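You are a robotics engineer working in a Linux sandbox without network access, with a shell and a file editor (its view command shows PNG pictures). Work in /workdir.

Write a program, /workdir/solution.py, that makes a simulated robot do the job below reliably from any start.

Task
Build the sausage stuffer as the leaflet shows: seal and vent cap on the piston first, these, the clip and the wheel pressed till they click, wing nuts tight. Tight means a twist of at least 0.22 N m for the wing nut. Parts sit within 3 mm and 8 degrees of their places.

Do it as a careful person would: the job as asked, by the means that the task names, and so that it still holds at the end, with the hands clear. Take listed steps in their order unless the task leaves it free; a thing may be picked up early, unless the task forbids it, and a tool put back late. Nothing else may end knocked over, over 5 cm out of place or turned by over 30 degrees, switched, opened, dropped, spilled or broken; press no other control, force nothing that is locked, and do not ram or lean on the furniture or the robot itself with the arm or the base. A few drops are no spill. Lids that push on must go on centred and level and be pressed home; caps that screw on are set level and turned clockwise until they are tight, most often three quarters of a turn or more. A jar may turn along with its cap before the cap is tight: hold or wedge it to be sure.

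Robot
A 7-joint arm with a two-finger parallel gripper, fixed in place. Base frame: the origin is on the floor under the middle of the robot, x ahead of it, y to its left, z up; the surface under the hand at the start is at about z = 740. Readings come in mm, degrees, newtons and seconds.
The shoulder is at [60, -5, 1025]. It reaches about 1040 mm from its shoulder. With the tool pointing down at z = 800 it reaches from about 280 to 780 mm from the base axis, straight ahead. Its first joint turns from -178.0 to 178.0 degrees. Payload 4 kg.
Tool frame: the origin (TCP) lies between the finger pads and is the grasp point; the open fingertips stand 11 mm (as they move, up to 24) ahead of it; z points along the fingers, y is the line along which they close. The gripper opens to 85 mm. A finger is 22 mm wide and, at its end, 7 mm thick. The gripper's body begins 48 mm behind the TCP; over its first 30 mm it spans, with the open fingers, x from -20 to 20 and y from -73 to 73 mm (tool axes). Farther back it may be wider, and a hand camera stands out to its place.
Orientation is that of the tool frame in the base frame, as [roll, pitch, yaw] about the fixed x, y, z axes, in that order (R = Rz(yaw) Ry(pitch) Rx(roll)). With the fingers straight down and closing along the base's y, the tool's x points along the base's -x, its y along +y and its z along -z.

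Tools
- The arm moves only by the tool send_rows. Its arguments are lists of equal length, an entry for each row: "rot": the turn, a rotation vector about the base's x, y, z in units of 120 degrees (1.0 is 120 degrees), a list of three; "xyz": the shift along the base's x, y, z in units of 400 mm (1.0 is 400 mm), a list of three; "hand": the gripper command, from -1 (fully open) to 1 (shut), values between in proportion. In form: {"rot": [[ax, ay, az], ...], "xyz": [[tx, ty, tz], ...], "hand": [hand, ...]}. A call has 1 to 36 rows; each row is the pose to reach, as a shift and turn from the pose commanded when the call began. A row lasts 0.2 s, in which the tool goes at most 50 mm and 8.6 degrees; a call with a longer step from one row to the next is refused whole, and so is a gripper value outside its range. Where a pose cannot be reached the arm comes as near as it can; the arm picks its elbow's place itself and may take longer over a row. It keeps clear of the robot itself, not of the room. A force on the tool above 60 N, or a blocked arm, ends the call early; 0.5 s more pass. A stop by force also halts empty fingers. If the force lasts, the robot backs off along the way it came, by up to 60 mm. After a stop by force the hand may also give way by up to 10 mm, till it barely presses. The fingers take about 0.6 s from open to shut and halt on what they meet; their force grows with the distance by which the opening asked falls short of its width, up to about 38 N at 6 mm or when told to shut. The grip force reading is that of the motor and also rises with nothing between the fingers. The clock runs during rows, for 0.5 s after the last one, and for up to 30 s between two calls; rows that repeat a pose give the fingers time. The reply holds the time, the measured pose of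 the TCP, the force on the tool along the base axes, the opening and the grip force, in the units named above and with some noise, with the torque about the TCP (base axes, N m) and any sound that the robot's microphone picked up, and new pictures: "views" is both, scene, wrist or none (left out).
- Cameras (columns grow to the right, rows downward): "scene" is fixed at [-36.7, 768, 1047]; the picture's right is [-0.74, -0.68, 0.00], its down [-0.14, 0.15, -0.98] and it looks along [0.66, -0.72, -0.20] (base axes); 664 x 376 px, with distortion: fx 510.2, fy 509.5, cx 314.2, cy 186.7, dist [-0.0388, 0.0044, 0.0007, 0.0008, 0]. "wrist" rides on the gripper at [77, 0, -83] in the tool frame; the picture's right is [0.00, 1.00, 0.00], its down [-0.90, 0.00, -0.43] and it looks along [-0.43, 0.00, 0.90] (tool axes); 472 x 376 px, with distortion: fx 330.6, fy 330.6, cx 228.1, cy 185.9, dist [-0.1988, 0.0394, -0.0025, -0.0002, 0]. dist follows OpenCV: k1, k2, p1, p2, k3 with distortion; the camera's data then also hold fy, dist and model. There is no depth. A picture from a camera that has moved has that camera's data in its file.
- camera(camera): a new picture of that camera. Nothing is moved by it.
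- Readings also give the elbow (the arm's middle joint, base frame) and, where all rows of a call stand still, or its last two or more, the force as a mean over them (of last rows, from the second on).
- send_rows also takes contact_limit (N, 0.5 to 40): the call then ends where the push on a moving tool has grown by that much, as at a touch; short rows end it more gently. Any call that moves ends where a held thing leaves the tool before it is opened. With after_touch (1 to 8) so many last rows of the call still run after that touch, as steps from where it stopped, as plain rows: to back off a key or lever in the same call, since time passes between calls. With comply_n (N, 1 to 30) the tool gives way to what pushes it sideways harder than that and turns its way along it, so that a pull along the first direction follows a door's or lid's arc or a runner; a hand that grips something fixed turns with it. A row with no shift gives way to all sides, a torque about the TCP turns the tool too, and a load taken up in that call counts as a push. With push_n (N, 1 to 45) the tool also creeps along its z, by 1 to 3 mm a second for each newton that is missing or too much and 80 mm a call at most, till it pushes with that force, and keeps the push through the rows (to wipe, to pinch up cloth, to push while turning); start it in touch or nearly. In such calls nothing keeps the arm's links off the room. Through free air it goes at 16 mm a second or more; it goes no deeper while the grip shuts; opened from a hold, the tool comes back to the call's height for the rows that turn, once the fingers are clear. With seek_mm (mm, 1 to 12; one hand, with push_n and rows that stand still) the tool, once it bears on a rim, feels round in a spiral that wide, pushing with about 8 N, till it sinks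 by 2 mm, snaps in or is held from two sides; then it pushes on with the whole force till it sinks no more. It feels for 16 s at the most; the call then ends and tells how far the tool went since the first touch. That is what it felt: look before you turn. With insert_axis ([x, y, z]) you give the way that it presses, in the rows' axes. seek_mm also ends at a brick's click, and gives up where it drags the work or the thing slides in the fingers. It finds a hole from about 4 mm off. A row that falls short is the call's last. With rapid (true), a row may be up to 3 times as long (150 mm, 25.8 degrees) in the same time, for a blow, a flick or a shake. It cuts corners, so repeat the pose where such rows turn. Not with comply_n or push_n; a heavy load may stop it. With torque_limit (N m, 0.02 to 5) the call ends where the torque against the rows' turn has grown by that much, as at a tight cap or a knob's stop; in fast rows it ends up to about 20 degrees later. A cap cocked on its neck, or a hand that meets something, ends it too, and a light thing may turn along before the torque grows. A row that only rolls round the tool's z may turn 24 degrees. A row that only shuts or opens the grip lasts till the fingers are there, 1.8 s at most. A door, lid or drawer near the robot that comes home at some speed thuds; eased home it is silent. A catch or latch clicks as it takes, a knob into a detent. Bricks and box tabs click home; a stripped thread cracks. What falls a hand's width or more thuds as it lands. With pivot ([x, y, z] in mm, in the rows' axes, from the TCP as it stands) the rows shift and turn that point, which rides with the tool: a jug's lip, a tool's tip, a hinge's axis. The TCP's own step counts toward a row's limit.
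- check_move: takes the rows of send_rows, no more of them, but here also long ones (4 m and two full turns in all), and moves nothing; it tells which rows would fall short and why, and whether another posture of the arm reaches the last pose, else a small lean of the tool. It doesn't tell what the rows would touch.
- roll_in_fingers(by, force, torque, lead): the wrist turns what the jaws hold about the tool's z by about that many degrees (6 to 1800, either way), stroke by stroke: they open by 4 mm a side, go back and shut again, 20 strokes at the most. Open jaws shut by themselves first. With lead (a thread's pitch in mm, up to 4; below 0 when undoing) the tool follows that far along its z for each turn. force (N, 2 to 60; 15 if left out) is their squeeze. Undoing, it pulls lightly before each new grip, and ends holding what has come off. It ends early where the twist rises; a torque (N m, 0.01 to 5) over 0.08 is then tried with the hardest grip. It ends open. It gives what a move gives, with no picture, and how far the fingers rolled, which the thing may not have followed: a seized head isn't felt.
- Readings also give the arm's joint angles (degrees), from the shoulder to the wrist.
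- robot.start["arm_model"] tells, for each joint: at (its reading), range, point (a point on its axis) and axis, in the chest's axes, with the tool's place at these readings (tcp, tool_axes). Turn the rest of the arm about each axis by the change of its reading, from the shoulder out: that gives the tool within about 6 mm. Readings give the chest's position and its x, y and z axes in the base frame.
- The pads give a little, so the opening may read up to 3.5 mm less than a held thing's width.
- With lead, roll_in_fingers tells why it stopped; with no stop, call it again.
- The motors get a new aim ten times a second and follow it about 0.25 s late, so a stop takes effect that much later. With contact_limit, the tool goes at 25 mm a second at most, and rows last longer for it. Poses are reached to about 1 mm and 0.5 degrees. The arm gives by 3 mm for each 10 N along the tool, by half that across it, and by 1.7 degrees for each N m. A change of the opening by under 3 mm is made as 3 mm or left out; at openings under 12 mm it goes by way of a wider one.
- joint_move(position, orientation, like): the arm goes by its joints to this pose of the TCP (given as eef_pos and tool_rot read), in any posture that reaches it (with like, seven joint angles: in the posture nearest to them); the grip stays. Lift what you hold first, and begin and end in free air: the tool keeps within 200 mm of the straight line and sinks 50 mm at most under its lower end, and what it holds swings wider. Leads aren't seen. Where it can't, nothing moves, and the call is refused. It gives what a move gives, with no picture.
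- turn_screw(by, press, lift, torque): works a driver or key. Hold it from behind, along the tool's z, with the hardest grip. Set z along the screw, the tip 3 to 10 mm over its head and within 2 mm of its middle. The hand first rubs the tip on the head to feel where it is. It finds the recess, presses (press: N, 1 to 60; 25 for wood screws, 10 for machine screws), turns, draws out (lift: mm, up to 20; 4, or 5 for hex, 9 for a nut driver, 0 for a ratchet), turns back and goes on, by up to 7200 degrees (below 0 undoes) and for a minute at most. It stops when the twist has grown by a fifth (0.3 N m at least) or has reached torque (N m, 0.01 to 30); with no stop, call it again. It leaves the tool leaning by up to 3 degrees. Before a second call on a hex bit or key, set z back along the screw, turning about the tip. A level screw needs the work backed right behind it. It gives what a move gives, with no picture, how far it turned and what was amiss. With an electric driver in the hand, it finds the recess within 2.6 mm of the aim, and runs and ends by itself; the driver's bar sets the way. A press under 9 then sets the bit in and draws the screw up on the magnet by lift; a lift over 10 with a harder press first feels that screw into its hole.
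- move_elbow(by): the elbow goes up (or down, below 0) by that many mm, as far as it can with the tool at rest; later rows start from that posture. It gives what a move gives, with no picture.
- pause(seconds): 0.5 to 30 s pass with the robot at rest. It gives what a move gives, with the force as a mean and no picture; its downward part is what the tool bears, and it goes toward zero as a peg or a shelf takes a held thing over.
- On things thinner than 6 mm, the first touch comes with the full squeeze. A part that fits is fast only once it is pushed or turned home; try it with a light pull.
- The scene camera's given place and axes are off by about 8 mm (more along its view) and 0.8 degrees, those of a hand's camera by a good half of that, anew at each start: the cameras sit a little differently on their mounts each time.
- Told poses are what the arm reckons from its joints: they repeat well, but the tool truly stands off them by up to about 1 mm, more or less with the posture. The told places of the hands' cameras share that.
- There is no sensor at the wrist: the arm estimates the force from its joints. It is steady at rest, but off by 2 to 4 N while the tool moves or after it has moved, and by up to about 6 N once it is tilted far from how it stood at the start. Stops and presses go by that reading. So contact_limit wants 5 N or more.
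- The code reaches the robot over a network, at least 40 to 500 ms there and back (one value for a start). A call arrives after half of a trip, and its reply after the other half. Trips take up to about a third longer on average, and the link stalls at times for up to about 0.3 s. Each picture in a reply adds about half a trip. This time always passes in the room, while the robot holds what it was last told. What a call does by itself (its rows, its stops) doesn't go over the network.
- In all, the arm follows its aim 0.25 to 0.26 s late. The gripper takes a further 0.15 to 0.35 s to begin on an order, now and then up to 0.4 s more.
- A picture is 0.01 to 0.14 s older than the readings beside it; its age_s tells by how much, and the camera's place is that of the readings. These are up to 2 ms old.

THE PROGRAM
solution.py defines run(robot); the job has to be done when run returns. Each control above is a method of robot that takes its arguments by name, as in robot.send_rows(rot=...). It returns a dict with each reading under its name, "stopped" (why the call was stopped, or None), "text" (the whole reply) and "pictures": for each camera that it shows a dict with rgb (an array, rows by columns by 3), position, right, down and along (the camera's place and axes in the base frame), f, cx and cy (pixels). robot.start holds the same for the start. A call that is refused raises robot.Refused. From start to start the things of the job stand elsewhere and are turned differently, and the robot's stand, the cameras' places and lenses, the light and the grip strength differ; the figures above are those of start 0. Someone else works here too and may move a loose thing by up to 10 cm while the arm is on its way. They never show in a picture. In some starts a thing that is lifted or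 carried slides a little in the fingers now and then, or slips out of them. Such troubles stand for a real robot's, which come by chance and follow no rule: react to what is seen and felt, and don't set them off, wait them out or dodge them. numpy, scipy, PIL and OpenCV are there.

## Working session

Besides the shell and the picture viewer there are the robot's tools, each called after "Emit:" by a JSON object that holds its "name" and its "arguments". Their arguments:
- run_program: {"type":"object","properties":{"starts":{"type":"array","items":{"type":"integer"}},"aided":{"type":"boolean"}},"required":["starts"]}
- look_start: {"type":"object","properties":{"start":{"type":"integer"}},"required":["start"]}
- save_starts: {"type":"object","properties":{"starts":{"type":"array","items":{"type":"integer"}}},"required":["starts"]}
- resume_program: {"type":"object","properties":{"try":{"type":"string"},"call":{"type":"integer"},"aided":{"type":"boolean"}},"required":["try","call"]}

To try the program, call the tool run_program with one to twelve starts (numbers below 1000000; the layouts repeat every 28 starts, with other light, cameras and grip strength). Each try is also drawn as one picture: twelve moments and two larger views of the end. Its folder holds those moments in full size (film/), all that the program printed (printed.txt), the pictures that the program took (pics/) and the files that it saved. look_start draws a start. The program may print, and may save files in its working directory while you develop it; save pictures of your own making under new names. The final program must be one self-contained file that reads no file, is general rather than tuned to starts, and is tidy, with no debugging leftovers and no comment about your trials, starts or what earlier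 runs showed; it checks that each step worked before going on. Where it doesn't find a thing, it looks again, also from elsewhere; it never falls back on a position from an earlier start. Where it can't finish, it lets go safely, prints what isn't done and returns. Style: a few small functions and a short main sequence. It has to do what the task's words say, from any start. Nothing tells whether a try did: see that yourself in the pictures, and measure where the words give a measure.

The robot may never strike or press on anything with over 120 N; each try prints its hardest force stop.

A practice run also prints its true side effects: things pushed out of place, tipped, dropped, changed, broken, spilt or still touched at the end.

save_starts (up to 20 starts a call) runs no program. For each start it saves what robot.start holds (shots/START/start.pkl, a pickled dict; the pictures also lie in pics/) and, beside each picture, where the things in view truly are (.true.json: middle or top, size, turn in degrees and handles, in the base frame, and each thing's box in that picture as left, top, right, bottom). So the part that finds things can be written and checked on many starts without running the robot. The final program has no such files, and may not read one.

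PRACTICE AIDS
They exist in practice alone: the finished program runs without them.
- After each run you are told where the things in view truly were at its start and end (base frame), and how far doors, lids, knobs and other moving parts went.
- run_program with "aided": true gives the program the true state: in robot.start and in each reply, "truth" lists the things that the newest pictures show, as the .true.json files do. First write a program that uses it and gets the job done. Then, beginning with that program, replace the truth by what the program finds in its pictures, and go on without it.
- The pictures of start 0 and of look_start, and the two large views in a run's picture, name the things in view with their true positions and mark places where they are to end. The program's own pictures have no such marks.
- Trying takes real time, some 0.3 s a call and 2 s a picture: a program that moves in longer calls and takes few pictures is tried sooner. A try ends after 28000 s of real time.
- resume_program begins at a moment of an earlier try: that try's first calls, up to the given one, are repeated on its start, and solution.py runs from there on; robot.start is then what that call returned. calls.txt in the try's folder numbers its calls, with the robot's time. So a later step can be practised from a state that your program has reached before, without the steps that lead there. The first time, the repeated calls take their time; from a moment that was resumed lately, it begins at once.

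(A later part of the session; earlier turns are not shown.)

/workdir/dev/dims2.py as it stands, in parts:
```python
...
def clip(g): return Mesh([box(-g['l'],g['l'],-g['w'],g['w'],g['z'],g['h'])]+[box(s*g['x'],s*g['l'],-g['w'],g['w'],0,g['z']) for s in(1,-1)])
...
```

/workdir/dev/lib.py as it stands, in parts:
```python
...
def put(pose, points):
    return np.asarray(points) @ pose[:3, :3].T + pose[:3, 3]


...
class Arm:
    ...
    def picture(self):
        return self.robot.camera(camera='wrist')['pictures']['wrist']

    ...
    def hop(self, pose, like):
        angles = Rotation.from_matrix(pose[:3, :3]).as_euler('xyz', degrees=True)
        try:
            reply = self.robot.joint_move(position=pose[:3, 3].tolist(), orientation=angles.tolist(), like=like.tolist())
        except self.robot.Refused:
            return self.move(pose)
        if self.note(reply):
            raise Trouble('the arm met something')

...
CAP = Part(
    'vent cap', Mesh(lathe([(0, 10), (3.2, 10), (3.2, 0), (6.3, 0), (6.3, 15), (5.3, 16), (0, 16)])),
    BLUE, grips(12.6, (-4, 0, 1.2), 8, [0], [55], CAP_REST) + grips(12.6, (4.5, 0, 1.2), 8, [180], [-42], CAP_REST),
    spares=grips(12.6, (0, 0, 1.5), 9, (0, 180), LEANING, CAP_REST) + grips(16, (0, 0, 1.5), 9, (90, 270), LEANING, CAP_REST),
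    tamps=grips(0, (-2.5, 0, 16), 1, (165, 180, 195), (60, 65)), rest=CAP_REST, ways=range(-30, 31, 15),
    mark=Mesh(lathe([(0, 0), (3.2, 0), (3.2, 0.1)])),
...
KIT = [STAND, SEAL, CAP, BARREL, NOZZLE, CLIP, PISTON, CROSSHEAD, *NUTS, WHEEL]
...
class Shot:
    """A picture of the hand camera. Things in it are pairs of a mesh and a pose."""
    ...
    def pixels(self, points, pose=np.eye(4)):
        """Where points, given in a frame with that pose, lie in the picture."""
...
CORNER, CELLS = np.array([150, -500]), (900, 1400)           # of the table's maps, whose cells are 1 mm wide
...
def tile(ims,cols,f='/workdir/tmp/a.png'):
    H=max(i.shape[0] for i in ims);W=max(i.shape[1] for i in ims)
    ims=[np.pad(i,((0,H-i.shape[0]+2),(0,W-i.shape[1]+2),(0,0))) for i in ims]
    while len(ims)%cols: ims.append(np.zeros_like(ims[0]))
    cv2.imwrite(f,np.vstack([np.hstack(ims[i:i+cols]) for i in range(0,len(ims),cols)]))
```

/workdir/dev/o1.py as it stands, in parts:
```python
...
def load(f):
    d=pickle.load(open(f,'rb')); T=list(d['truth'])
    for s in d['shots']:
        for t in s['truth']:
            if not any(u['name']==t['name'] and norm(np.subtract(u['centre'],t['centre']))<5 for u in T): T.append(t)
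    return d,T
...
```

```bash
cd /workdir; awk '/===== fit the vent/,0' runs/023_start0/log.txt | grep -v "find \|release\| take \|fetch" | cut -c1-170 | sed 's/stopped in row/SIR/; s/the force on the tool changed.*/contact/' | head -230
```

```text
 109    190 ===== fit the vent cap cpu 22
 109    190 mount vent cap 0
 109    190  fit vent cap
 115    200     locate piston 0.56+0.66 0.50+0.22 0.41+0.26 [649.6 24.8 740.0 | 0.0 0.0 -6.1] est-true (1.6 0.8 0.0) yaw -6/-139 tilt 0
 125    216     align piston d (-0.2 -0.0 0.0 0.0 0.0 -2.2) m 0.69 [649.4 24.8 740.0 | 0.0 0.0 -8.3] est-true (1.4 0.8 0.0) yaw -8/-139 tilt 0
 125    216     align piston d (-0.0 0.0 0.0 0.0 0.0 -0.5) m 0.70 [649.4 24.8 740.0 | 0.0 0.0 -137.8] est-true (1.4 0.8 0.0) yaw -138/-139 tilt 0
 129    222     locate vent cap 0.74+0.57 0.74+0.32 0.74+0.31 0.74+0.50 0.74+0.29 0.74+0.44 0.74+0.72 0.74+0.69 0.74+0.32 0.74+0.53 0.74+0.24 0.74+0.29 0.12 0.12 [528.5 -
 139    238     align vent cap d (-0.0 -0.2 0.0 -0.0 -0.0 0.6) m 0.72 [528.5 -79.2 746.3 | -150.8 -90.0 0.0] est-true (0.4 -0.3 0.3) yaw -151/-151 tilt 88
 139    238     align vent cap d (-0.0 -0.0 0.0 0.0 -0.0 0.0) m 0.72 [528.5 -79.2 746.3 | -150.8 -90.0 0.0] est-true (0.4 -0.3 0.3) yaw -151/-151 tilt 88
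 139    238    shelve vent cap 
 139    238     pick vent cap grip(16)
 145    250       align vent cap d (-0.4 -0.2 0.0 0.0 -0.0 0.0) m 0.64 [528.0 -79.3 746.3 | -150.7 -90.0 0.0] est-true (-0.0 -0.4 0.3) yaw -151/-151 tilt 88
 150    258     set_down [461.7 345.9 746.3 | -15.0 -90.0 0.0]
 154    267      lower 17
 155    270       . [454.2 348.2 765.0 | 180.0 0.0 75.3] F (0.4 0.4 2.2) Tz -0.16 gap 15.6  SIR 10: contact
 164    283     locate piston 0.56+0.70 0.51+0.23 0.41+0.23 [649.5 24.6 740.0 | 0.0 0.0 5.3] est-true (1.5 0.6 0.0) yaw 5/-139 tilt 0
 174    298     align piston d (-0.2 0.1 0.0 0.0 0.0 0.2) m 0.71 [649.3 24.7 740.0 | 0.0 0.0 5.6] est-true (1.3 0.7 0.0) yaw 6/-139 tilt 0
 174    298     align piston d (-0.0 -0.0 0.0 0.0 0.0 -0.0) m 0.71 [649.3 24.7 740.0 | 0.0 0.0 -138.5] est-true (1.3 0.7 0.0) yaw -138/-139 tilt 0
 178    305     locate vent cap 0.77+0.71 0.77+0.70 0.77+0.29 0.77+0.52 0.77+0.50 0.77+0.38 0.77+0.66 0.77+0.66 0.77+0.29 0.77+0.47 0.77+0.40 0.77+0.31 0.12 0.12 [462.1 3
 188    322     align vent cap d (0.0 -0.5 0.0 0.0 -0.0 -0.9) m 0.56 [462.1 346.6 746.3 | -14.2 -90.0 0.0] est-true (0.4 0.5 0.3) yaw -14/-15 tilt 88
 188    322     align vent cap d (0.7 -0.1 0.0 -0.0 0.0 -0.1) m 0.56 [447.3 350.4 746.3 | 165.7 -90.0 0.0] est-true (1.1 0.4 0.3) yaw 166/-15 tilt 88
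 188    322    shelve vent cap 
 188    322     pick vent cap grip(16)
 194    338       align vent cap d (-0.1 -0.2 0.0 0.0 -0.0 0.0) m 0.59 [447.2 350.2 746.3 | 165.7 -90.0 0.0] est-true (1.0 0.2 0.3) yaw 166/-15 tilt 88
 199    346     set_down [451.9 355.7 746.3 | 105.0 -90.0 0.0]
 202    353      lower 17
 203    356       . [454.6 348.2 765.3 | 179.6 -0.1 15.1] F (-2.3 -2.2 5.9) Tz 0.00 gap 15.6  
 212    369     locate piston 0.56+0.68 0.51+0.25 0.42+0.25 [649.3 25.0 740.0 | 0.0 0.0 -4.2] est-true (1.3 1.0 0.0) yaw -4/-139 tilt 0
 222    384     align piston d (-0.1 -0.2 0.0 0.0 0.0 1.5) m 0.72 [649.1 24.8 740.0 | 0.0 0.0 -2.6] est-true (1.1 0.8 0.0) yaw -3/-139 tilt 0
 222    384     align piston d (-0.0 -0.0 0.0 0.0 0.0 -0.1) m 0.72 [649.1 24.8 740.0 | 0.0 0.0 -137.7] est-true (1.1 0.8 0.0) yaw -138/-139 tilt 0
 226    391     locate vent cap 0.76+0.65 0.76+0.31 0.76+0.40 0.76+0.40 0.76+0.43 0.76+0.73 0.76+0.72 0.76+0.36 0.76+0.48 0.76+0.52 0.76+0.25 0.76+0.65 0.12 0.12 [457.1 3
 236    408     align vent cap d (-0.2 -0.1 0.0 0.0 0.0 -1.1) m 0.61 [456.8 340.2 746.3 | -75.6 -90.0 0.0] est-true (0.8 -0.1 0.3) yaw -76/-75 tilt 88
 236    408     align vent cap d (0.0 -0.0 0.0 0.0 -0.0 -0.0) m 0.61 [456.8 340.1 746.3 | -75.6 -90.0 0.0] est-true (0.8 -0.1 0.3) yaw -76/-75 tilt 88
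 236    408    pick vent cap grip(13)
 242    420      align vent cap d (0.4 0.1 0.0 0.0 -0.0 -0.0) m 0.57 [457.2 340.3 746.3 | -75.6 -90.0 0.0] est-true (1.2 0.0 0.3) yaw -76/-75 tilt 88
 247    428   insert vent cap [19.4 0.0 20.0 | 0.0 0.0 -15.0]
 255    443    align vent cap d (-0.3 -0.2 -0.3 0.6 -1.2 -0.0) m 0.49 [634.2 11.4 783.3 | -0.2 1.2 -152.3] est-true (1.1 0.3 0.3) yaw -152/-154 tilt 2
 255    443    align piston d (0.1 0.1 0.0 0.0 0.0 0.0) m 0.70 [649.2 24.9 740.0 | 0.0 0.0 -137.7] est-true (1.2 0.9 0.0) yaw -138/-139 tilt 0
 257    444    align vent cap d (0.1 0.1 0.1 0.2 -0.3 0.0) m 0.49 [635.1 12.2 773.3 | 0.1 0.6 -152.7] est-true (1.0 1.2 0.3) yaw -153/-154 tilt 1
 257    444    align piston d (-0.0 0.2 0.0 0.0 0.0 -0.0) m 0.69 [649.1 25.0 740.0 | 0.0 0.0 -137.7] est-true (1.1 1.0 0.0) yaw -138/-139 tilt 0
 260    447    lower 14
 261    449     . [617.1 3.3 783.9 | -179.6 -46.3 26.9] F (-0.5 -1.2 0.8) Tz -0.05 gap 12.8  SIR 9: contact
 261    449    bear 3 (0.5 -1.5 0.1)
 262    451     . [617.1 3.3 783.9 | -179.6 -46.4 27.0] F (-0.9 -1.3 2.7) Tz -0.04 gap 12.8  
 266    456  confirm vent cap [19.4 0.0 20.0 | 0.0 0.0 -15.0]
 267    456   align vent cap d (-0.4 0.3 -1.4 -0.0 -0.2 0.1) m 0.47 [634.3 12.3 762.6 | 0.1 0.2 -152.6] est-true (0.3 0.3 1.6) yaw -153/-155 tilt 0
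 267    456   -> 1
 267    456  tamp vent cap
 272    464   align piston d (-0.2 -0.2 0.0 0.0 0.0 -0.0) m 0.69 [648.9 24.8 740.0 | 0.0 0.0 -137.7] est-true (0.9 0.8 0.0) yaw -138/-139 tilt 0
 275    467   lower 13
 276    469    . [619.3 4.1 798.4 | -179.4 -59.9 27.2] F (-0.2 -3.2 1.1) Tz 0.07 gap 0.0  SIR 7: contact
 276    469   bear 34 (-1.6 -0.5 -1.9)
 277    470    . [619.6 4.1 797.9 | -179.7 -60.3 27.5] F (-1.7 -3.7 5.8) Tz 0.12 gap 0.0  
 278    471    . [619.5 3.8 796.9 | -179.8 -60.7 27.6] F (-3.6 -3.6 12.6) Tz 0.22 gap 0.0 snap 
 280    473 ===== bring the stand within reach cpu 30
 280    473 draw_stand 0
 280    473 ===== fit the barrel cpu 31
 280    473 mount barrel 0
 280    473  fit barrel
 286    485     locate barrel 0.77+0.47 0.77+0.43 0.77+0.37 0.77+0.37 0.57+0.43 0.57+0.41 0.57+0.31 0.36 [613.7 444.8 740.0 | 0.0 0.0 89.8] est-true (0.2 0.8 0.5) yaw 90/
 296    500     align barrel d (-0.1 0.0 0.0 0.0 0.0 0.0) m 0.44 [613.6 444.8 740.0 | 0.0 0.0 89.9] est-true (0.1 0.8 0.5) yaw 90/85 tilt 0
 296    500     align barrel d (-0.0 0.0 0.0 0.0 0.0 0.6) m 0.46 [613.6 444.8 740.0 | 0.0 0.0 84.4] est-true (0.1 0.3 0.5) yaw 84/85 tilt 0
 296    500    pick barrel grip(78)
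 302    512      align barrel d (0.4 0.1 0.0 0.0 0.0 0.1) m 0.52 [614.0 444.9 740.0 | 0.0 0.0 84.5] est-true (0.4 0.4 0.5) yaw 85/85 tilt 0
 307    520   insert barrel [0.0 0.0 14.0 | 0.0 0.0 0.0]
 312    533    align barrel d (0.2 0.7 5.7 -0.1 -0.1 -0.0) m 0.51 [616.0 194.9 810.1 | 0.1 -0.3 -89.1] est-true (0.4 0.1 5.6) yaw -89/-89 tilt 0
 312    533    align stand d (-0.4 -0.2 0.0 0.0 0.0 -0.1) m 0.47 [614.9 194.1 740.0 | 0.0 0.0 -89.2] est-true (-0.4 -0.1 1.6) yaw -89/-89 tilt 0
 315    537    lower 55
 316    542     . [614.1 192.9 856.9 | -179.9 -14.9 -104.2] F (0.0 -1.0 2.9) Tz -0.02 gap 78.0  SIR 25: contact
 316    542    bear 8 (0.3 0.9 -1.3)
 317    543     . [614.1 193.1 856.8 | -179.9 -14.9 -104.2] F (-0.6 -1.1 5.8) Tz -0.03 gap 78.0  
 317    543   bear 8 (0.3 0.9 -1.3)
 317    543   bear 1 (0.3 0.9 -1.3)
 318    545    . [614.1 192.0 857.9 | 180.0 -14.8 -104.2] F (-0.2 -0.8 0.2) Tz -0.01 gap 78.0  
 320    547  confirm barrel [0.0 0.0 14.0 | 0.0 0.0 0.0]
 321    547   align barrel d (0.1 -1.0 0.6 -0.1 -0.3 -0.2) m 0.62 [615.1 193.1 754.6 | 0.3 -0.1 -89.4] est-true (0.3 0.1 1.1) yaw -89/-89 tilt 0
 321    547   -> 1
 321    547 ===== fit the nozzle cpu 33
 321    547 mount nozzle 0
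 321    547  fit nozzle
 326    558     locate nozzle 0.73+0.80 0.73+0.42 0.45+0.20 0.43+0.28 [465.6 263.0 755.7 | 8.0 -0.0 -77.5] est-true (0.7 0.7 -0.0) yaw -77/-78 tilt 8
 326    558    pick nozzle grip(18)
 331    567      align nozzle d (0.2 -0.2 0.0 -0.0 -0.0 0.0) m 0.79 [465.8 262.8 755.7 | 8.0 0.0 -77.4] est-true (0.9 0.4 -0.0) yaw -77/-78 tilt 8
 336    574   insert nozzle [0.0 -53.3 31.5 | 0.0 0.0 0.0]
 341    581    align nozzle d (0.2 0.1 -0.1 -0.1 -0.6 0.2) m 0.72 [562.1 193.3 817.3 | 0.6 -0.1 -89.2] est-true (1.0 0.8 -0.1) yaw -89/-89 tilt 1
 341    581    align stand d (0.3 0.1 0.0 0.0 0.0 0.1) m 0.62 [615.2 194.1 740.0 | 0.0 0.0 -89.1] est-true (-0.1 -0.0 1.6) yaw -89/-89 tilt 0
 344    584    lower 51
 345    590     . [529.6 192.7 790.5 | -179.5 -17.0 1.0] F (-0.9 -2.3 2.1) Tz -0.12 gap 17.6  SIR 26: contact
 345    590    bear 8 (-0.7 -1.6 -0.8)
 346    591     . [529.6 192.3 790.5 | -179.6 -16.9 1.1] F (-0.6 -1.9 6.3) Tz -0.13 gap 17.6  
 346    591   bear 8 (-0.7 -1.6 -0.8)
 346    591   bear 1 (-0.7 -1.6 -0.8)
 347    592    . [529.5 192.3 790.8 | -179.8 -16.6 1.1] F (0.9 -2.0 1.9) Tz -0.14 gap 17.6  
 348    594    . [529.6 192.4 791.6 | -179.8 -16.6 1.1] F (-0.2 -1.7 1.1) Tz -0.12 gap 17.6  
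 350    596  confirm nozzle [0.0 -53.3 31.5 | 0.0 0.0 0.0]
 351    596   align nozzle d (-0.4 -0.3 -2.7 0.0 -0.8 -0.1) m 0.75 [561.5 193.0 768.8 | 0.8 0.0 -89.2] est-true (-0.5 0.5 -2.7) yaw -89/-89 tilt 3
 351    596   -> 1
 351    596 ===== fit the clip cpu 34
 351    596 mount clip 0
 351    596  fit clip
 356    604     locate clip 0.83+0.66 0.83+0.66 0.44+0.29 0.31 [374.5 343.0 740.0 | 0.0 0.0 57.8] est-true (0.5 1.0 0.1) yaw 58/55 tilt 0
 356    604    pick clip grip(52)
 362    616      align clip d (-0.1 -0.8 0.0 0.0 0.0 -0.6) m 0.68 [374.4 342.3 740.0 | 0.0 0.0 57.2] est-true (0.4 0.3 0.1) yaw 57/55 tilt 0
 367    624   insert clip [0.0 -55.5 39.0 | 0.0 0.0 180.0]
 373    634    align clip d (-0.2 -0.1 -2.9 0.1 0.5 -1.2) m 0.72 [560.0 193.1 800.9 | 0.5 -0.1 89.3] est-true (0.0 0.1 -3.0) yaw 89/89 tilt 0
 373    634    align stand d (0.4 0.1 0.0 0.0 0.0 0.1) m 0.57 [615.7 194.3 740.0 | 0.0 0.0 -89.0] est-true (0.4 0.1 1.6) yaw -89/-89 tilt 0
 376    637    lower 30
 377    641     . [553.8 193.2 806.2 | 179.6 -35.2 2.1] F (-1.8 -0.4 2.0) Tz -0.11 gap 52.4  SIR 17: contact
 377    641    bear 8 (-2.7 -1.3 -0.1)
 378    642     . [554.3 193.4 806.0 | 179.7 -35.3 2.0] F (-2.4 -1.4 9.7) Tz -0.04 gap 52.4  
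 379    643     . [554.3 193.5 806.0 | 179.7 -35.3 2.0] F (-2.0 -1.3 8.1) Tz -0.05 gap 52.4  
 379    643   bear 33 (-2.7 -1.3 -0.1)
 380    644    . [554.2 193.5 805.7 | 179.8 -35.4 1.9] F (-3.5 -1.7 13.7) Tz -0.02 gap 52.4  
 381    646    . [553.8 193.4 804.6 | 179.9 -35.6 1.8] F (-5.7 -3.7 19.9) Tz 0.07 gap 52.4 snap 
 381    646   bear 1 (-2.7 -1.3 -0.1)
 382    647    . [553.8 193.4 804.7 | 179.9 -35.5 1.8] F (-0.0 -2.3 7.6) Tz 0.00 gap 52.4  
 383    648    . [553.8 193.4 804.7 | 179.7 -35.3 1.9] F (-1.3 -1.2 -0.6) Tz 0.01 gap 52.4  
 385    651  confirm clip [0.0 -55.5 39.0 | 0.0 0.0 180.0]
 386    651   align clip d (-0.3 -0.1 -1.2 0.0 -0.0 1.1) m 0.70 [559.9 193.2 777.8 | -0.0 -0.0 92.1] est-true (0.9 0.2 -2.1) yaw 92/90 tilt 0
 386    651   -> 1
 386    651 ===== fit the piston cpu 34
 386    651 mount piston 0
 386    651  fit piston
 391    660     locate piston 0.53+0.67 0.50+0.24 0.39 [649.8 24.6 740.0 | 0.0 0.0 3.6] est-true (0.8 0.6 0.0) yaw 4/-139 tilt 0
 401    675     align piston d (-0.4 0.0 0.0 0.0 0.0 1.5) m 0.68 [649.5 24.7 740.0 | 0.0 0.0 5.2] est-true (0.5 0.7 0.0) yaw 5/-139 tilt 0
 401    675     align piston d (0.0 0.0 0.0 0.0 0.0 -0.6) m 0.71 [649.5 24.7 740.0 | 0.0 0.0 -139.4] est-true (0.5 0.7 0.0) yaw -139/-139 tilt 0
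 401    675    pick piston grip(12)
 407    686      align piston d (0.0 -0.2 0.0 0.0 0.0 -0.0) m 0.74 [649.5 24.5 740.0 | 0.0 0.0 -139.4] est-true (0.5 0.5 0.0) yaw -139/-139 tilt 0
 412    693   insert piston [0.0 0.0 19.0 | 0.0 0.0 0.0]
 417    700    align piston d (0.3 -0.3 0.1 -0.3 0.3 -0.2) m 0.71 [617.0 195.0 882.2 | -0.1 -0.1 -88.8] est-true (1.1 1.1 1.2) yaw -89/-88 tilt 1
 417    700    align stand d (-0.5 0.4 0.0 0.0 0.0 -0.0) m 0.65 [615.2 194.7 740.0 | 0.0 0.0 -89.0] est-true (-0.1 0.5 1.6) yaw -89/-89 tilt 0
 420    704    lower 127
 421    711     . [611.7 192.9 963.9 | -179.8 -15.7 31.3] F (-2.0 -1.3 -1.6) Tz 0.07 gap 12.0  
 422    718     . [612.9 193.9 909.6 | -179.9 -15.9 31.4] F (-1.5 -0.9 -3.2) Tz 0.10 gap 12.0  SIR 31: contact
 422    718    bear 8 (0.1 -1.8 -1.3)
 423    719     . [613.4 194.4 909.5 | 180.0 -16.1 31.4] F (-2.2 -0.5 2.2) Tz 0.02 gap 12.0  
 424    721     . [613.3 194.3 909.4 | 180.0 -16.3 31.4] F (-1.7 -0.4 5.6) Tz -0.03 gap 12.0  
 424    721   bear 15 (0.1 -1.8 -1.3)
 425    722    . [613.8 194.5 909.4 | 179.9 -16.5 31.4] F (-3.2 -1.3 10.3) Tz -0.11 gap 12.0  
 426    723    . [613.7 194.6 909.3 | 179.8 -16.8 31.4] F (-3.4 -2.1 13.3) Tz -0.08 gap 12.0  
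 426    723   bear 1 (0.1 -1.8 -1.3)
 427    724    . [613.2 194.5 909.4 | 179.9 -16.7 31.4] F (1.4 -0.8 5.4) Tz -0.08 gap 12.0  
 428    725    . [612.2 194.6 909.5 | 179.9 -16.5 31.4] F (2.2 -0.9 0.9) Tz -0.14 gap 12.0  
 431    730  confirm piston [0.0 0.0 19.0 | 0.0 0.0 0.0]
 432    730   align piston d (-0.1 0.7 -0.4 -0.2 0.0 -1.5) m 0.67 [615.0 195.4 758.6 | -0.0 -0.2 -90.5] est-true (1.1 0.7 -0.4) yaw -90/-89 tilt 0
 432    730   -> 1
 432    730 ===== fit the crosshead cpu 36
 432    730 mount crosshead 0
 432    730  fit crosshead
 437    737     locate crosshead 0.73+0.81 0.73+0.81 0.54+0.38 0.54+0.38 0.53+0.38 0.53+0.41 [461.0 -0.6 740.0 | 0.0 0.0 47.9] est-true (1.0 0.4 0.0) yaw 48/-132 tilt 0
 437    737    pick crosshead grip(28)
 442    746      align crosshead d (-0.2 0.4 0.0 0.0 0.0 0.1) m 0.78 [460.9 -0.2 740.0 | 0.0 0.0 48.0] est-true (0.9 0.8 0.0) yaw 48/-132 tilt 0
 447    753   insert crosshead [0.0 0.0 142.0 | 0.0 0.0 180.0]
 452    760    align crosshead d (0.3 0.1 -1.1 -0.0 -0.3 -0.1) m 0.83 [615.2 194.6 933.0 | 0.2 0.2 90.9] est-true (0.2 0.6 0.0) yaw 91/-89 tilt 0
 452    760    align stand d (0.1 0.1 0.0 0.0 0.0 0.0) m 0.65 [615.3 194.8 740.0 | 0.0 0.0 -89.0] est-true (-0.0 0.6 1.6) yaw -89/-89 tilt 0
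 455    763    lower 57
 456    770     . [615.3 195.2 909.2 | -179.7 0.0 91.0] F (0.2 -0.7 -0.1) Tz -0.13 gap 28.1  SIR 30: contact
 456    770    bear 8 (1.6 1.4 0.4)
 457    771     . [615.4 195.2 909.2 | -179.8 -0.1 91.0] F (-0.9 -0.8 4.6) Tz -0.08 gap 28.1  
 458    772     . [615.3 195.2 909.2 | -179.9 -0.1 91.0] F (-0.8 -0.3 8.4) Tz -0.12 gap 28.1  
 458    772   bear 8 (1.6 1.4 0.4)
 458    772   bear 1 (1.6 1.4 0.4)
 459    774    . [614.4 194.7 909.4 | -179.8 -0.1 91.0] F (0.9 0.1 3.0) Tz -0.10 gap 28.1  
 460    775    . [614.2 194.6 909.4 | -179.8 -0.1 90.9] F (1.7 0.9 2.1) Tz -0.23 gap 28.1  
 462    778  confirm crosshead [0.0 0.0 142.0 | 0.0 0.0 180.0]
 463    778   align crosshead d (-0.7 -0.2 -0.3 0.0 -0.3 -0.5) m 0.76 [614.5 194.5 881.7 | -0.3 -0.0 90.6] est-true (0.5 0.5 -0.3) yaw 91/-89 tilt 0
 463    778   -> 1
 463    778 ===== fit the wing nut cpu 37
 463    778 mount wing nut0 0
 463    778  fit wing nut0
 469    788     locate wing nut0 0.59+0.68 0.59+0.69 0.52+0.18 0.52+0.17 0.41+0.29 [432.5 155.8 740.0 | 0.0 0.0 -92.7] est-true (0.5 0.8 -0.5) yaw -93/88 tilt 0
 469    788    pick wing nut0 grip(15)
 474    797      align wing nut0 d (-0.2 0.1 0.0 0.0 0.0 0.1) m 0.69 [432.3 155.9 740.0 | 0.0 0.0 -92.6] est-true (0.3 0.9 -0.5) yaw -93/88 tilt 0
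 478    803   insert wing nut0 [62.0 0.0 156.0 | 0.0 0.0 -135.0]
 483    814    align wing nut0 d (0.9 -1.0 0.8 -0.9 -0.9 -0.3) m 0.57 [617.7 131.8 922.5 | 0.0 1.3 135.7] est-true (1.5 -0.1 -0.1) yaw 136/-43 tilt 1
 483    814    align stand d (0.0 -0.5 0.0 0.0 0.0 -0.3) m 0.66 [615.3 194.3 740.0 | 0.0 0.0 -89.3] est-true (-0.0 0.2 1.6) yaw -89/-89 tilt 0
 486    818    lower 31
 487    821     . [616.1 131.9 929.9 | 180.0 1.2 -44.0] F (0.0 -0.5 1.3) Tz -0.04 gap 16.1  SIR 12: contact
 487    821    bear 4 (0.5 -2.3 -1.5)
 487    821   bear 4 (0.5 -2.3 -1.5)
 487    821   bear 1 (0.5 -2.3 -1.5)
 488    822    . [616.1 131.9 930.0 | 180.0 1.1 -44.0] F (1.5 -1.2 -0.7) Tz -0.03 gap 16.1  
 490    825  confirm wing nut0 [62.0 0.0 156.0 | 0.0 0.0 -135.0]
 491    825   align wing nut0 d (-0.4 -0.2 6.3 0.1 -0.0 0.3) m 0.63 [615.7 132.1 902.3 | -0.1 -0.1 136.0] est-true (-0.3 0.1 -1.3) yaw 136/-44 tilt 0
 491    825   -> 1
 491    825  tighten wing nut0
 495    838   turn -0 20
 496    839    . [615.6 132.5 922.9 | 180.0 0.4 136.0] F (-0.8 -1.0 -0.4) Tz 0.08 gap 45.6  
 498    842   turn 180 8
 499    848    . [615.8 131.8 922.2 | 180.0 0.0 -44.2] F (-3.1 -2.1 -0.5) Tz -0.11 gap 16.8  
 500    850   turn -180 20
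 501    854    . [615.8 132.1 922.6 | 179.8 -0.1 135.8] F (1.5 -1.0 -0.1) Tz -0.10 gap 45.6  
 505    858   turn 180 8
 506    866    . [616.7 131.6 922.1 | -179.7 -0.2 -44.5] F (2.7 -0.6 0.7) Tz -0.08 gap 16.8  
 507    868   turn -180 20
 508    871    . [616.0 132.5 923.4 | 179.9 -0.2 135.5] F (0.6 -0.1 -0.7) Tz -0.16 gap 45.6  
 511    875   turn 180 8
 512    884    . [615.8 132.1 922.0 | -179.7 0.2 -44.3] F (-0.5 -0.1 -1.2) Tz -0.26 gap 16.8  
 513    886   turn -180 20
 514    890    . [615.7 131.7 922.7 | -179.9 0.0 135.6] F (-1.5 0.5 1.5) Tz -0.16 gap 45.6  
 517    894   turn 180 8
 518    900    . [616.6 131.7 922.5 | -180.0 -0.3 -44.6] F (2.6 -1.4 0.4) Tz -0.15 gap 16.8  
 519    902   turn -180 20
 520    905    . [615.6 132.8 922.8 | 179.9 0.0 135.8] F (0.1 -0.5 -1.7) Tz -0.10 gap 45.6  
 522    908   turn 180 8
 523    914    . [615.8 131.8 922.3 | -179.7 0.0 -44.3] F (-0.3 -0.4 -0.7) Tz -0.13 gap 16.8  
 524    917   turn -180 20
 525    920    . [616.2 132.1 923.2 | -179.9 0.0 135.7] F (-0.1 0.7 0.4) Tz -0.14 gap 45.6  
 527    923   turn 180 8
 528    928    . [616.1 131.9 923.0 | -179.8 0.0 -44.2] F (1.3 0.5 -0.1) Tz -0.23 gap 16.8  
 529    930   turn -180 20
 530    934    . [615.6 132.2 923.3 | 180.0 -0.1 135.5] F (1.0 1.4 0.7) Tz -0.16 gap 45.6  
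 532    937   turn 180 8
 533    945    . [616.4 132.0 921.8 | -179.8 -0.2 -42.9] F (-2.1 -1.3 1.2) Tz -0.25 gap 16.8  SIR 24: the torque grew by the amount a
 533    945   cinch
 533    945    torque 6
 539    952     -> -0.24
 539    952    turn 4 4
 540    953     . [616.4 132.0 921.8 | -179.8 -0.2 -46.6] F (0.4 -1.4 -0.5) Tz -0.09 gap 16.8  
 540    953    torque 6
 546    960     -> -0.105
 546    960    turn 4 4
 547    961     . [616.4 131.9 921.8 | -179.8 -0.2 -50.6] F (1.0 -0.7 0.4) Tz -0.03 gap 16.8  
 547    961    torque 6
 553    968     -> -0.04167
 553    968    turn 4 4
 554    969     . [616.4 131.9 921.8 | -179.8 -0.1 -54.7] F (-0.8 -0.6 1.1) Tz -0.23 gap 16.8  
 554    969    torque 6
 560    976     -> -0.2317
 560    976    turn 4 4
```

```bash
cd /workdir; awk '$1>=560' runs/023_start0/log.txt | grep -v "torque 6\|turn 4 4" | cut -c1-130 | sed 's/stopped in row/SIR/' | head -70; grep -n "torque" -A3 runs/023_start0/calls.txt | head
```

```text
 560    976     -> -0.2317
 561    977     . [616.4 131.9 921.8 | -179.8 -0.1 -58.7] F (-0.3 -1.3 -0.8) Tz -0.17 gap 16.8  
 567    984     -> -0.1967
 567    984    -> 0
 568    985   turn -180 20
 569    989    . [616.4 132.4 922.2 | -180.0 -0.2 121.3] F (0.2 -0.2 -1.6) Tz -0.10 gap 45.6  
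 573    994   turn 180 8
 574    999    . [616.2 131.9 923.1 | 180.0 -0.1 -58.5] F (-0.3 -1.1 0.4) Tz -0.12 gap 16.1  
 575   1001   turn -180 20
 576   1005    . [615.7 132.9 922.9 | 179.7 -0.1 121.7] F (0.1 0.5 -2.4) Tz 0.01 gap 46.0  
 580   1010   turn 180 8
 581   1015    . [616.3 131.6 922.5 | -179.7 0.3 -58.2] F (0.7 0.1 -0.2) Tz -0.10 gap 15.6  
 582   1017   turn -180 20
 583   1021    . [616.4 131.4 922.6 | 180.0 0.1 121.8] F (1.1 0.4 0.3) Tz 0.00 gap 46.0  
 585   1024   turn 180 8
 586   1029    . [616.4 131.3 922.4 | -179.7 0.0 -58.6] F (1.8 -3.4 1.1) Tz -0.09 gap 15.6  
 587   1030   turn -180 20
 588   1034    . [616.1 133.1 922.7 | 180.0 -0.1 121.6] F (-0.4 -1.0 0.4) Tz -0.20 gap 46.0  
 592   1039   turn 180 8
 593   1048    . [616.6 131.7 922.8 | -179.8 0.3 -58.3] F (0.9 -2.4 0.8) Tz -0.12 gap 15.1  
 594   1050   turn -180 20
 595   1053    . [615.7 132.1 921.9 | 180.0 0.2 122.0] F (-0.2 -0.8 -0.5) Tz -0.14 gap 46.4  
 598   1057   turn 180 8
 599   1062    . [616.4 131.5 922.4 | -179.8 -0.4 -58.2] F (1.1 -3.2 1.8) Tz -0.09 gap 15.1  
 600   1064   turn -180 20
 601   1068    . [616.5 132.4 922.7 | -180.0 -0.3 122.3] F (0.3 -1.6 0.2) Tz -0.06 gap 46.4  
 603   1071   turn 180 8
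 604   1072    . [616.2 132.6 923.2 | -179.7 0.1 109.6] F (0.5 -1.1 1.2) Tz -0.21 gap 14.8  SIR 3: the torque grew by t
 604   1072   cinch
 610   1078     -> -0.22
 611   1080     . [616.3 132.7 923.4 | -179.8 0.1 105.6] F (0.0 -2.1 3.8) Tz -0.09 gap 15.1  
 617   1086     -> -0.135
 618   1088     . [616.3 132.7 923.5 | -179.8 0.1 101.7] F (-1.1 -0.5 2.1) Tz 0.03 gap 15.1  
 624   1094     -> -0.03
 625   1095     . [616.3 132.6 923.5 | -179.9 0.1 97.7] F (1.5 -1.0 3.2) Tz 0.02 gap 15.1  
 631   1102     -> -0.04167
 632   1103     . [616.3 132.5 923.6 | 180.0 0.1 94.2] F (-0.9 -1.9 4.2) Tz 0.06 gap 15.1  
 638   1110     -> -0.05
 638   1110    -> 0
 639   1112   turn -0 20
 640   1112    . [616.5 132.4 922.6 | -179.7 -0.3 93.4] F (-0.4 -0.9 0.6) Tz -0.16 gap 46.4  
 643   1116   turn 180 8
 644   1117    . [616.2 131.9 923.6 | 179.9 0.1 91.0] F (-1.0 -0.5 -0.1) Tz -0.18 gap 15.1  SIR 2: the torque grew by t
 644   1117   cinch
 650   1124     -> -0.135
 651   1125     . [616.2 131.9 923.8 | 179.9 0.1 87.4] F (0.7 0.8 3.0) Tz 0.06 gap 15.1  
 657   1132     -> 0.015
 658   1133     . [616.2 131.8 923.9 | 179.8 0.1 83.9] F (2.5 1.3 3.8) Tz 0.16 gap 15.1  
 664   1139     -> 0.008333
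 665   1140     . [616.2 131.8 923.9 | 179.8 -0.0 79.8] F (-0.1 -1.0 2.3) Tz 0.27 gap 15.1  
 671   1147     -> 0.1183
 672   1148     . [616.1 131.8 924.0 | 179.7 -0.0 75.9] F (0.3 -1.6 4.2) Tz 0.52 gap 15.1  
 678   1155     -> 0.26
 679   1156     . [616.1 131.8 924.0 | 179.7 0.0 72.1] F (-1.1 -1.9 3.2) Tz 0.45 gap 15.6  
 685   1163     -> 0.2283
 686   1164     . [616.1 131.8 924.0 | 179.7 0.0 68.3] F (0.3 -0.9 1.9) Tz 0.64 gap 15.6  
 692   1171     -> 0.325
 693   1172     . [616.1 131.8 924.0 | 179.7 -0.1 64.3] F (2.4 -0.5 3.0) Tz 0.54 gap 15.6  
 699   1179     -> 0.22
 700   1180     . [616.1 131.8 924.0 | 179.9 0.1 60.6] F (0.5 0.2 2.5) Tz 0.58 gap 16.1  
 701   1180 end cpu 38
```

```bash
cd /workdir; f(){ grep -v "find \|release\| take \|fetch" | cut -c1-170 | sed 's/stopped in row/SIR/; s/the force on the tool changed.*/contact/'; }; awk '/===== fit the vent/,0' runs/023_start1/log.txt | f | grep -v "piston" | head -75; grep -h "locate wing\|clear\|shelve" runs/023_start1/log.txt | cut -c1-170
```

```text
 114    222 ===== fit the vent cap cpu 21
 114    222 mount vent cap 0
 114    222  fit vent cap
 138    270     locate vent cap 0.80+0.69 0.80+0.35 0.80+0.33 0.80+0.26 0.80+0.37 0.80+0.63 0.80+0.65 0.80+0.40 0.80+0.35 0.80+0.34 0.80+0.37 0.80+0.67 0.12 0.12 [788.1 -
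 147    287     align vent cap d (-0.3 0.1 0.0 0.0 0.0 1.6) m 0.74 [787.9 -44.1 746.3 | 12.0 -90.0 0.0] est-true (0.0 0.2 0.3) yaw 12/12 tilt 88
 147    287     align vent cap d (0.3 0.1 0.0 0.0 0.0 -0.2) m 0.67 [772.5 -47.3 746.3 | -168.2 -90.0 0.0] est-true (0.4 0.3 0.3) yaw -168/12 tilt 88
 156    305     set_down [550.0 -100.0 740.0 | 0.0 0.0 90.0]
 159    317      lower 17
 160    320       . [549.9 -96.8 890.6 | -180.0 -15.1 -90.3] F (-0.9 0.4 -0.6) Tz -0.08 gap 11.6  SIR 10: contact
 186    374     locate vent cap 0.80+0.68 0.80+0.31 0.80+0.34 0.80+0.38 0.80+0.39 0.80+0.61 0.80+0.65 0.80+0.40 0.80+0.38 0.80+0.35 0.80+0.31 0.80+0.67 0.12 0.12 [787.8 -
 195    390     align vent cap d (0.1 0.1 0.0 0.0 0.0 0.6) m 0.71 [787.9 -44.4 746.3 | 11.3 -90.0 0.0] est-true (0.0 -0.0 0.3) yaw 11/12 tilt 88
 195    390     align vent cap d (0.3 0.1 0.0 0.0 0.0 0.0) m 0.64 [772.5 -47.5 746.3 | -168.6 -90.0 0.0] est-true (0.3 0.1 0.3) yaw -169/12 tilt 88
 195    390    shelve vent cap 
 195    390     pick vent cap grip(13)
 201    403       align vent cap d (1.0 0.4 0.0 0.0 0.0 -0.0) m 0.44 [773.5 -47.1 746.3 | -168.7 -90.0 0.0] est-true (1.3 0.5 0.3) yaw -169/12 tilt 88
 204    409     set_down [571.7 374.3 746.3 | -45.0 -90.0 0.0]
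 207    419      lower 17
 208    422       . [569.7 377.4 768.0 | 179.8 -20.2 135.0] F (-3.1 1.1 6.5) Tz -0.18 gap 12.8  
 235    478     locate vent cap 0.74+0.62 0.74+0.43 0.74+0.43 0.74+0.42 0.74+0.32 0.74+0.38 0.74+0.61 0.74+0.58 0.74+0.39 0.74+0.45 0.74+0.32 0.74+0.42 0.12 0.12 [561.1 3
 245    498     align vent cap d (0.1 0.2 0.0 0.0 0.0 -0.7) m 0.61 [561.2 385.3 746.3 | 134.8 -90.0 0.0] est-true (-0.1 0.7 0.3) yaw 135/135 tilt 88
 245    498     align vent cap d (-0.2 0.2 0.0 0.0 0.0 0.0) m 0.62 [572.3 374.2 746.3 | -45.2 -90.0 0.0] est-true (-0.3 0.9 0.3) yaw -45/135 tilt 88
 245    498    pick vent cap grip(13)
 250    506      align vent cap d (-0.5 0.3 0.0 -0.0 0.0 0.0) m 0.61 [571.8 374.5 746.3 | -45.2 -90.0 0.0] est-true (-0.8 1.2 0.3) yaw -45/135 tilt 88
 253    513   insert vent cap [19.4 0.0 20.0 | 0.0 0.0 15.0]
 259    530    align vent cap d (0.1 -0.1 -1.0 -0.3 -0.1 -0.0) m 0.50 [551.2 -80.7 782.7 | -0.3 0.2 101.5] est-true (0.1 0.3 0.7) yaw 101/104 tilt 178
 261    532    align vent cap d (0.0 -0.8 0.0 -1.0 -0.1 -0.2) m 0.52 [550.6 -82.9 772.8 | 0.3 1.3 101.9] est-true (0.6 -0.7 0.8) yaw 102/104 tilt 178
 264    536    lower 14
 265    538     . [548.0 -62.4 794.3 | 179.9 33.6 102.0] F (-1.5 -0.8 4.1) Tz -0.07 gap 12.8  SIR 5: contact
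 265    538    bear 3 (-1.6 0.5 0.7)
 268    541    align vent cap d (0.0 -1.1 0.2 -1.3 -0.0 -0.2) m 0.54 [550.9 -82.2 773.6 | -0.1 1.3 101.9] est-true (-0.2 -2.0 0.6) yaw 102/104 tilt 177
 269    543    lower 14
 270    545     . [547.6 -63.5 794.6 | 179.8 32.6 102.1] F (-0.9 -0.6 2.0) Tz 0.13 gap 12.8  SIR 6: contact
 270    545    bear 3 (-2.0 0.8 1.3)
 271    546     . [547.8 -63.6 794.4 | 179.8 32.7 102.0] F (-1.2 -0.7 4.3) Tz 0.11 gap 12.8  
 274    549    align vent cap d (0.2 -0.8 -0.2 -0.7 -0.1 0.1) m 0.57 [550.5 -83.0 773.0 | 0.2 0.8 101.9] est-true (0.5 -1.9 1.0) yaw 102/104 tilt 176
 277    553    lower 14
 278    555     . [548.8 -62.9 794.9 | 179.7 31.8 102.0] F (-1.5 -0.9 2.9) Tz 0.02 gap 12.8  SIR 5: contact
 278    555    bear 3 (-0.5 -0.1 0.8)
 281    558    align vent cap d (-0.4 0.1 0.2 -0.6 0.2 -0.3) m 0.56 [550.8 -81.7 772.9 | 0.4 0.6 101.6] est-true (-0.2 -2.6 0.9) yaw 102/104 tilt 175
 284    562    lower 14
 285    564     . [546.3 -62.6 795.3 | 179.2 31.3 102.2] F (-2.8 0.2 3.3) Tz 0.09 gap 12.8  SIR 4: contact
 285    564    bear 3 (-1.7 -1.4 1.3)
 288    566    align vent cap d (0.0 -0.2 -0.0 0.1 0.1 0.0) m 0.54 [550.5 -81.4 772.8 | 0.1 -0.1 102.1] est-true (0.5 -2.4 0.8) yaw 102/105 tilt 175
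 291    571    lower 14
 292    572     . [547.6 -61.8 795.1 | 179.1 31.3 102.2] F (-0.6 -0.6 2.6) Tz -0.02 gap 12.8  SIR 5: contact
 292    572    bear 3 (-2.1 -2.3 0.8)
 295    575    align vent cap d (-0.3 0.1 -0.6 0.2 0.3 -0.3) m 0.53 [550.0 -81.6 772.3 | 0.2 -0.3 101.8] est-true (-0.0 -2.6 0.3) yaw 102/105 tilt 175
 298    579    lower 14
 299    581     . [547.2 -63.3 795.1 | 179.1 31.8 102.2] F (-2.1 -0.3 2.8) Tz 0.03 gap 12.8  SIR 5: contact
 299    581    bear 3 (-2.0 -0.4 0.3)
 300    582    TROUBLE it does not go in
 300    582 recover
 300    582  set_down [571.8 374.5 746.3 | -45.2 -90.0 0.0]
 304    598   lower 17
 305    601    . [553.3 392.5 763.7 | 179.5 -58.4 -45.8] F (-2.2 0.3 3.4) Tz 0.11 gap 12.8  
 309    607 mount vent cap 1
 327    644  fit vent cap
 350    695     locate vent cap 0.73+0.64 0.73+0.61 0.73+0.37 0.73+0.53 0.73+0.41 0.73+0.49 0.73+0.66 0.73+0.36 0.73+0.37 0.73+0.42 0.73+0.36 0.73+0.43 0.12 0.12 [559.9 3
 360    714     align vent cap d (0.1 0.3 0.0 0.0 0.0 -1.5) m 0.63 [560.0 385.1 746.3 | 134.0 -90.0 0.0] est-true (-0.5 0.4 0.3) yaw 134/134 tilt 88
 360    714     align vent cap d (-0.2 0.2 0.0 0.0 -0.0 -0.0) m 0.63 [570.9 373.8 746.3 | -46.0 -90.0 0.0] est-true (-0.7 0.6 0.3) yaw -46/134 tilt 88
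 360    714    pick vent cap grip(13)
 365    723      align vent cap d (-0.6 0.1 0.0 -0.0 0.0 0.0) m 0.65 [570.3 373.9 746.3 | -46.0 -90.0 0.0] est-true (-1.2 0.6 0.3) yaw -46/134 tilt 88
 370    732   insert vent cap [19.4 0.0 20.0 | 0.0 0.0 15.0]
 376    748    align vent cap d (-0.1 -0.6 -1.5 -0.5 0.0 -0.2) m 0.50 [550.3 -82.0 782.6 | 0.2 0.6 103.7] est-true (0.3 -0.9 0.6) yaw 104/106 tilt 178
 378    750    align vent cap d (0.5 -0.8 0.0 -1.2 -0.5 0.3) m 0.55 [550.5 -82.1 773.0 | -0.3 1.0 104.0] est-true (0.4 -1.9 1.0) yaw 104/106 tilt 177
 381    755    lower 14
 382    757     . [545.2 -63.0 794.9 | 179.7 33.4 103.3] F (-1.3 0.7 4.2) Tz 0.06 gap 12.8  SIR 5: contact
 382    757    bear 3 (-0.8 1.1 1.6)
 385    759    align vent cap d (0.0 -0.4 0.3 -0.6 -0.1 -0.1) m 0.54 [549.9 -81.8 773.3 | -0.2 0.6 103.9] est-true (0.8 -1.8 1.3) yaw 104/106 tilt 176
 388    764    lower 14
 389    765     . [546.1 -63.1 795.3 | 179.8 32.9 103.4] F (-1.8 0.9 2.9) Tz -0.02 gap 12.8  SIR 5: contact
 389    765    bear 3 (-0.5 0.6 2.7)
 390    767     . [546.4 -63.1 795.1 | 179.7 33.0 103.3] F (-2.5 0.7 5.3) Tz 0.00 gap 12.8  
 393    769    align vent cap d (-0.1 0.1 -0.3 0.1 0.1 -0.1) m 0.54 [549.8 -81.3 772.9 | 0.4 0.0 103.3] est-true (0.9 -1.2 0.9) yaw 103/105 tilt 176
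 396    774    lower 14
  28     41  locate wing nut0 0.75+0.73 0.75+0.59 0.75+0.57 0.75+0.72 0.75+0.54 0.75+0.59 0.65+0.68 0.65+0.49 0.65+0.57 0.65+0.65 0.65+0.49 0.65+0.56 0.53+0.23 0.53+0.19 
  28     41  locate wing nut1 0.65+0.68 0.65+0.49 0.65+0.57 0.65+0.65 0.65+0.49 0.65+0.56 0.53+0.23 0.53+0.19 0.52+0.35 0.52+0.35 [434.4 -51.6 740.0 | 0.0 0.0 156.2] 
 147    287    shelve piston 
 195    390    shelve vent cap 
 478    937    shelve vent cap 
 571   1137  clear 
 577   1157    locate wing nut1 0.66+0.69 0.66+0.68 0.49+0.46 0.43+0.44 [435.4 -52.1 740.0 | 0.0 0.0 157.0] est-true (-0.6 -0.1 -0.5) yaw 157/-23 tilt 0
 577   1157   shelve wing nut1
 582   1167  clear 
 587   1178    locate wing nut1 0.64+0.72 0.64+0.71 0.47+0.43 0.43+0.40 [435.5 -52.0 740.0 | 0.0 0.0 157.5] est-true (-0.5 -0.0 -0.5) yaw 157/-23 tilt 0
 587   1178   shelve wing nut1
 592   1188  clear 
 597   1200    locate wing nut1 0.67+0.71 0.67+0.71 0.46+0.47 0.43+0.47 [435.4 -52.1 740.0 | 0.0 0.0 157.8] est-true (-0.6 -0.1 -0.5) yaw 158/-23 tilt 0
 597   1200   shelve wing nut1
 602   1210  clear 
 607   1221    locate wing nut1 0.65+0.72 0.65+0.71 0.46+0.49 0.41+0.43 [435.6 -52.1 740.0 | 0.0 0.0 157.5] est-true (-0.4 -0.1 -0.5) yaw 157/-23 tilt 0
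 607   1221   shelve wing nut1
 612   1231  clear 
 617   1243    locate wing nut1 0.64+0.72 0.64+0.69 0.47+0.49 0.43+0.46 [435.4 -51.9 740.0 | 0.0 0.0 157.9] est-true (-0.6 0.1 -0.5) yaw 158/-23 tilt 0
 617   1243   shelve wing nut1
 617   1243 ===== get clear cpu 48
```

```bash
cd /workdir/dev; cat > meta.py <<'E'
from lib import *
import glob,os
def metas(run):
    return pickle.load(open('/workdir/runs/%s/meta.pkl'%run,'rb'))
def shot_of(run,m):
    fs=sorted(glob.glob('/workdir/runs/%s/pics/*_wrist.json'%run)); 
    if run not in IDX: IDX[run]={tuple(json.load(open(f))['position']):f for f in fs}
    f=IDX[run][tuple(m['pic']['position'])].replace('.json','.png')
    s=Shot(dict(m['pic'],rgb=cv2.imread(f)[:,:,::-1].copy()),m['tool'],m['gap']); s.camera=s.camera@m['mount']; return s
IDX={}
def crop(s,point,half=30,scale=4,im=None):
    u=s.pixels(point).round().astype(int); im=s.picture['rgb'][:,:,::-1] if im is None else im
    c=np.pad(im,((half,half),(half,half),(0,0)))[u[1]:u[1]+2*half,u[0]:u[0]+2*half]
    return cv2.resize(c,None,fx=scale,fy=scale,interpolation=cv2.INTER_CUBIC)
E
cat > o4.py <<'E'
from meta import *
ims=[]
for run,ns in ('023_start1',(147,245)),('023_start0',(139,188)),('023_start11',()):
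    M=metas(run)
    for n in ns:
        k=[m['n'] for m in M].index(n)
        for m in M[k-2:k+1]:
            ims.append(crop(shot_of(run,m),put(m['poses'][KIT.index(CAP)],(0,0,8)),28,4))
tile(ims,6)
S=pickle.load(open(sorted(glob.glob('/workdir/runs/023_start1/state*'))[-1],'rb'))
im=np.uint8(np.clip(S['clutter']-738.,0,255)**.5*16)[...,None].repeat(3,2)
for k,T in S['poses'].items(): cv2.circle(im,tuple(((T[:2,3]-CORNER)/2).astype(int)[::-1].tolist()),4,(0,0,255),-1)
cv2.imwrite('/workdir/tmp/b.png',cv2.resize(im[::-1,::-1],None,fx=1.5,fy=1.5))
E
python3 o4.py; cd ..;  grep -h "clear\|shelve\|set_down\|locate vent\|align vent" runs/023_start11/log.txt | cut -c1-170 | head -30
```

```text
  28     39  locate vent cap 0.77+0.60 0.77+0.35 0.77+0.31 0.77+0.43 0.77+0.38 0.77+0.56 0.77+0.65 0.77+0.42 0.77+0.41 0.77+0.37 0.77+0.38 0.77+0.48 0.50+0.30 0.50+0.38 0
 130    236     locate vent cap 0.75+0.60 0.75+0.32 0.75+0.36 0.75+0.37 0.75+0.33 0.75+0.50 0.75+0.61 0.75+0.38 0.75+0.37 0.75+0.37 0.75+0.35 0.75+0.32 0.12 0.12 [384.1 -
 138    252     align vent cap d (-0.0 -0.0 0.0 0.0 0.0 0.6) m 0.65 [384.1 -154.2 746.3 | -64.2 -90.0 0.0] est-true (-0.4 -0.0 0.3) yaw -64/116 tilt 88
 138    252     align vent cap d (0.0 -0.0 0.0 0.0 0.0 0.0) m 0.65 [384.1 -154.3 746.3 | -64.2 -90.0 0.0] est-true (-0.4 -0.0 0.3) yaw -64/116 tilt 88
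 138    252    shelve vent cap 
 144    268       align vent cap d (0.4 0.1 0.0 0.0 -0.0 -0.0) m 0.61 [384.5 -154.2 746.3 | -64.3 -90.0 0.0] est-true (0.1 0.0 0.3) yaw -64/116 tilt 88
 149    276     set_down [584.1 -91.7 746.3 | -75.0 -90.0 0.0]
 176    322     locate vent cap 0.76+0.65 0.76+0.28 0.76+0.52 0.76+0.29 0.76+0.39 0.76+0.60 0.76+0.61 0.76+0.30 0.76+0.40 0.76+0.50 0.76+0.43 0.76+0.72 0.12 0.12 [580.2 -
 186    340     align vent cap d (-0.2 0.3 0.0 -0.0 0.0 -2.3) m 0.56 [580.0 -76.4 746.3 | 104.9 -90.0 0.0] est-true (0.0 -0.2 0.3) yaw 105/105 tilt 88
 186    340     align vent cap d (-0.0 0.0 0.0 -0.0 0.0 -0.0) m 0.56 [580.0 -76.4 746.3 | 104.9 -90.0 0.0] est-true (0.0 -0.1 0.3) yaw 105/105 tilt 88
 186    340    shelve vent cap 
 192    360       align vent cap d (0.5 1.0 0.0 -0.0 0.0 0.0) m 0.57 [580.4 -75.4 746.3 | 104.9 -90.0 0.0] est-true (0.5 0.9 0.3) yaw 105/105 tilt 88
 195    366     set_down [584.1 -91.7 746.3 | -75.0 -90.0 0.0]
 223    422     locate vent cap 0.75+0.63 0.75+0.31 0.75+0.36 0.75+0.42 0.75+0.35 0.75+0.64 0.75+0.65 0.75+0.28 0.75+0.50 0.75+0.47 0.75+0.33 0.75+0.64 0.12 0.12 [584.7 -
 233    439     align vent cap d (-0.1 -0.3 0.0 0.0 0.0 1.0) m 0.57 [584.7 -91.0 746.3 | -75.1 -90.0 0.0] est-true (-0.4 -0.3 0.3) yaw -75/14 tilt 90
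 233    439     align vent cap d (0.1 -0.3 0.0 0.0 0.0 -0.3) m 0.58 [580.7 -75.8 746.3 | 104.5 -90.0 0.0] est-true (-0.3 -0.6 0.3) yaw 105/14 tilt 90
 233    439    shelve vent cap 
 239    459       align vent cap d (0.7 0.5 0.0 0.0 0.0 -0.0) m 0.59 [581.4 -75.3 746.3 | 104.5 -90.0 0.0] est-true (0.4 -0.0 0.3) yaw 104/14 tilt 90
 242    465     set_down [584.1 -91.7 746.3 | -75.0 -90.0 0.0]
 271    521     locate vent cap 0.75+0.65 0.75+0.24 0.75+0.41 0.75+0.34 0.75+0.34 0.75+0.59 0.75+0.60 0.75+0.29 0.75+0.53 0.75+0.51 0.75+0.38 0.75+0.64 0.12 0.12 [580.9 -
 281    539     align vent cap d (-0.4 0.2 0.0 -0.0 0.0 0.2) m 0.56 [580.5 -76.2 746.3 | 104.4 -90.0 0.0] est-true (-0.6 0.0 0.3) yaw 104/-165 tilt 90
 281    539     align vent cap d (-0.0 -0.0 0.0 -0.0 -0.0 -0.2) m 0.56 [580.4 -76.2 746.3 | 104.2 -90.0 0.0] est-true (-0.6 -0.0 0.3) yaw 104/-165 tilt 90
 281    539    shelve vent cap 
 287    559       align vent cap d (0.6 1.1 0.0 0.0 0.0 0.1) m 0.58 [581.1 -75.1 746.3 | 104.3 -90.0 0.0] est-true (0.0 1.1 0.3) yaw 104/-165 tilt 90
 292    567     set_down [584.1 -91.7 746.3 | -75.0 -90.0 0.0]
 320    622     locate vent cap 0.74+0.62 0.74+0.31 0.74+0.47 0.74+0.47 0.74+0.35 0.74+0.65 0.74+0.65 0.74+0.30 0.74+0.48 0.74+0.34 0.74+0.38 0.74+0.62 0.12 0.12 [584.9 -
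 330    640     align vent cap d (-0.0 -0.5 0.0 0.0 0.0 1.2) m 0.61 [584.8 -90.6 746.3 | -75.2 -90.0 0.0] est-true (-0.2 -0.9 0.3) yaw -75/14 tilt 89
 330    640     align vent cap d (0.1 -0.1 0.0 -0.0 0.0 -0.3) m 0.60 [580.9 -75.2 746.3 | 104.5 -90.0 0.0] est-true (-0.1 -1.0 0.3) yaw 104/14 tilt 89
 330    640    shelve vent cap 
 336    660       align vent cap d (0.7 0.4 0.0 -0.0 0.0 -0.0) m 0.60 [581.6 -74.9 746.3 | 104.4 -90.0 0.0] est-true (0.6 -0.6 0.3) yaw 104/14 tilt 89
```

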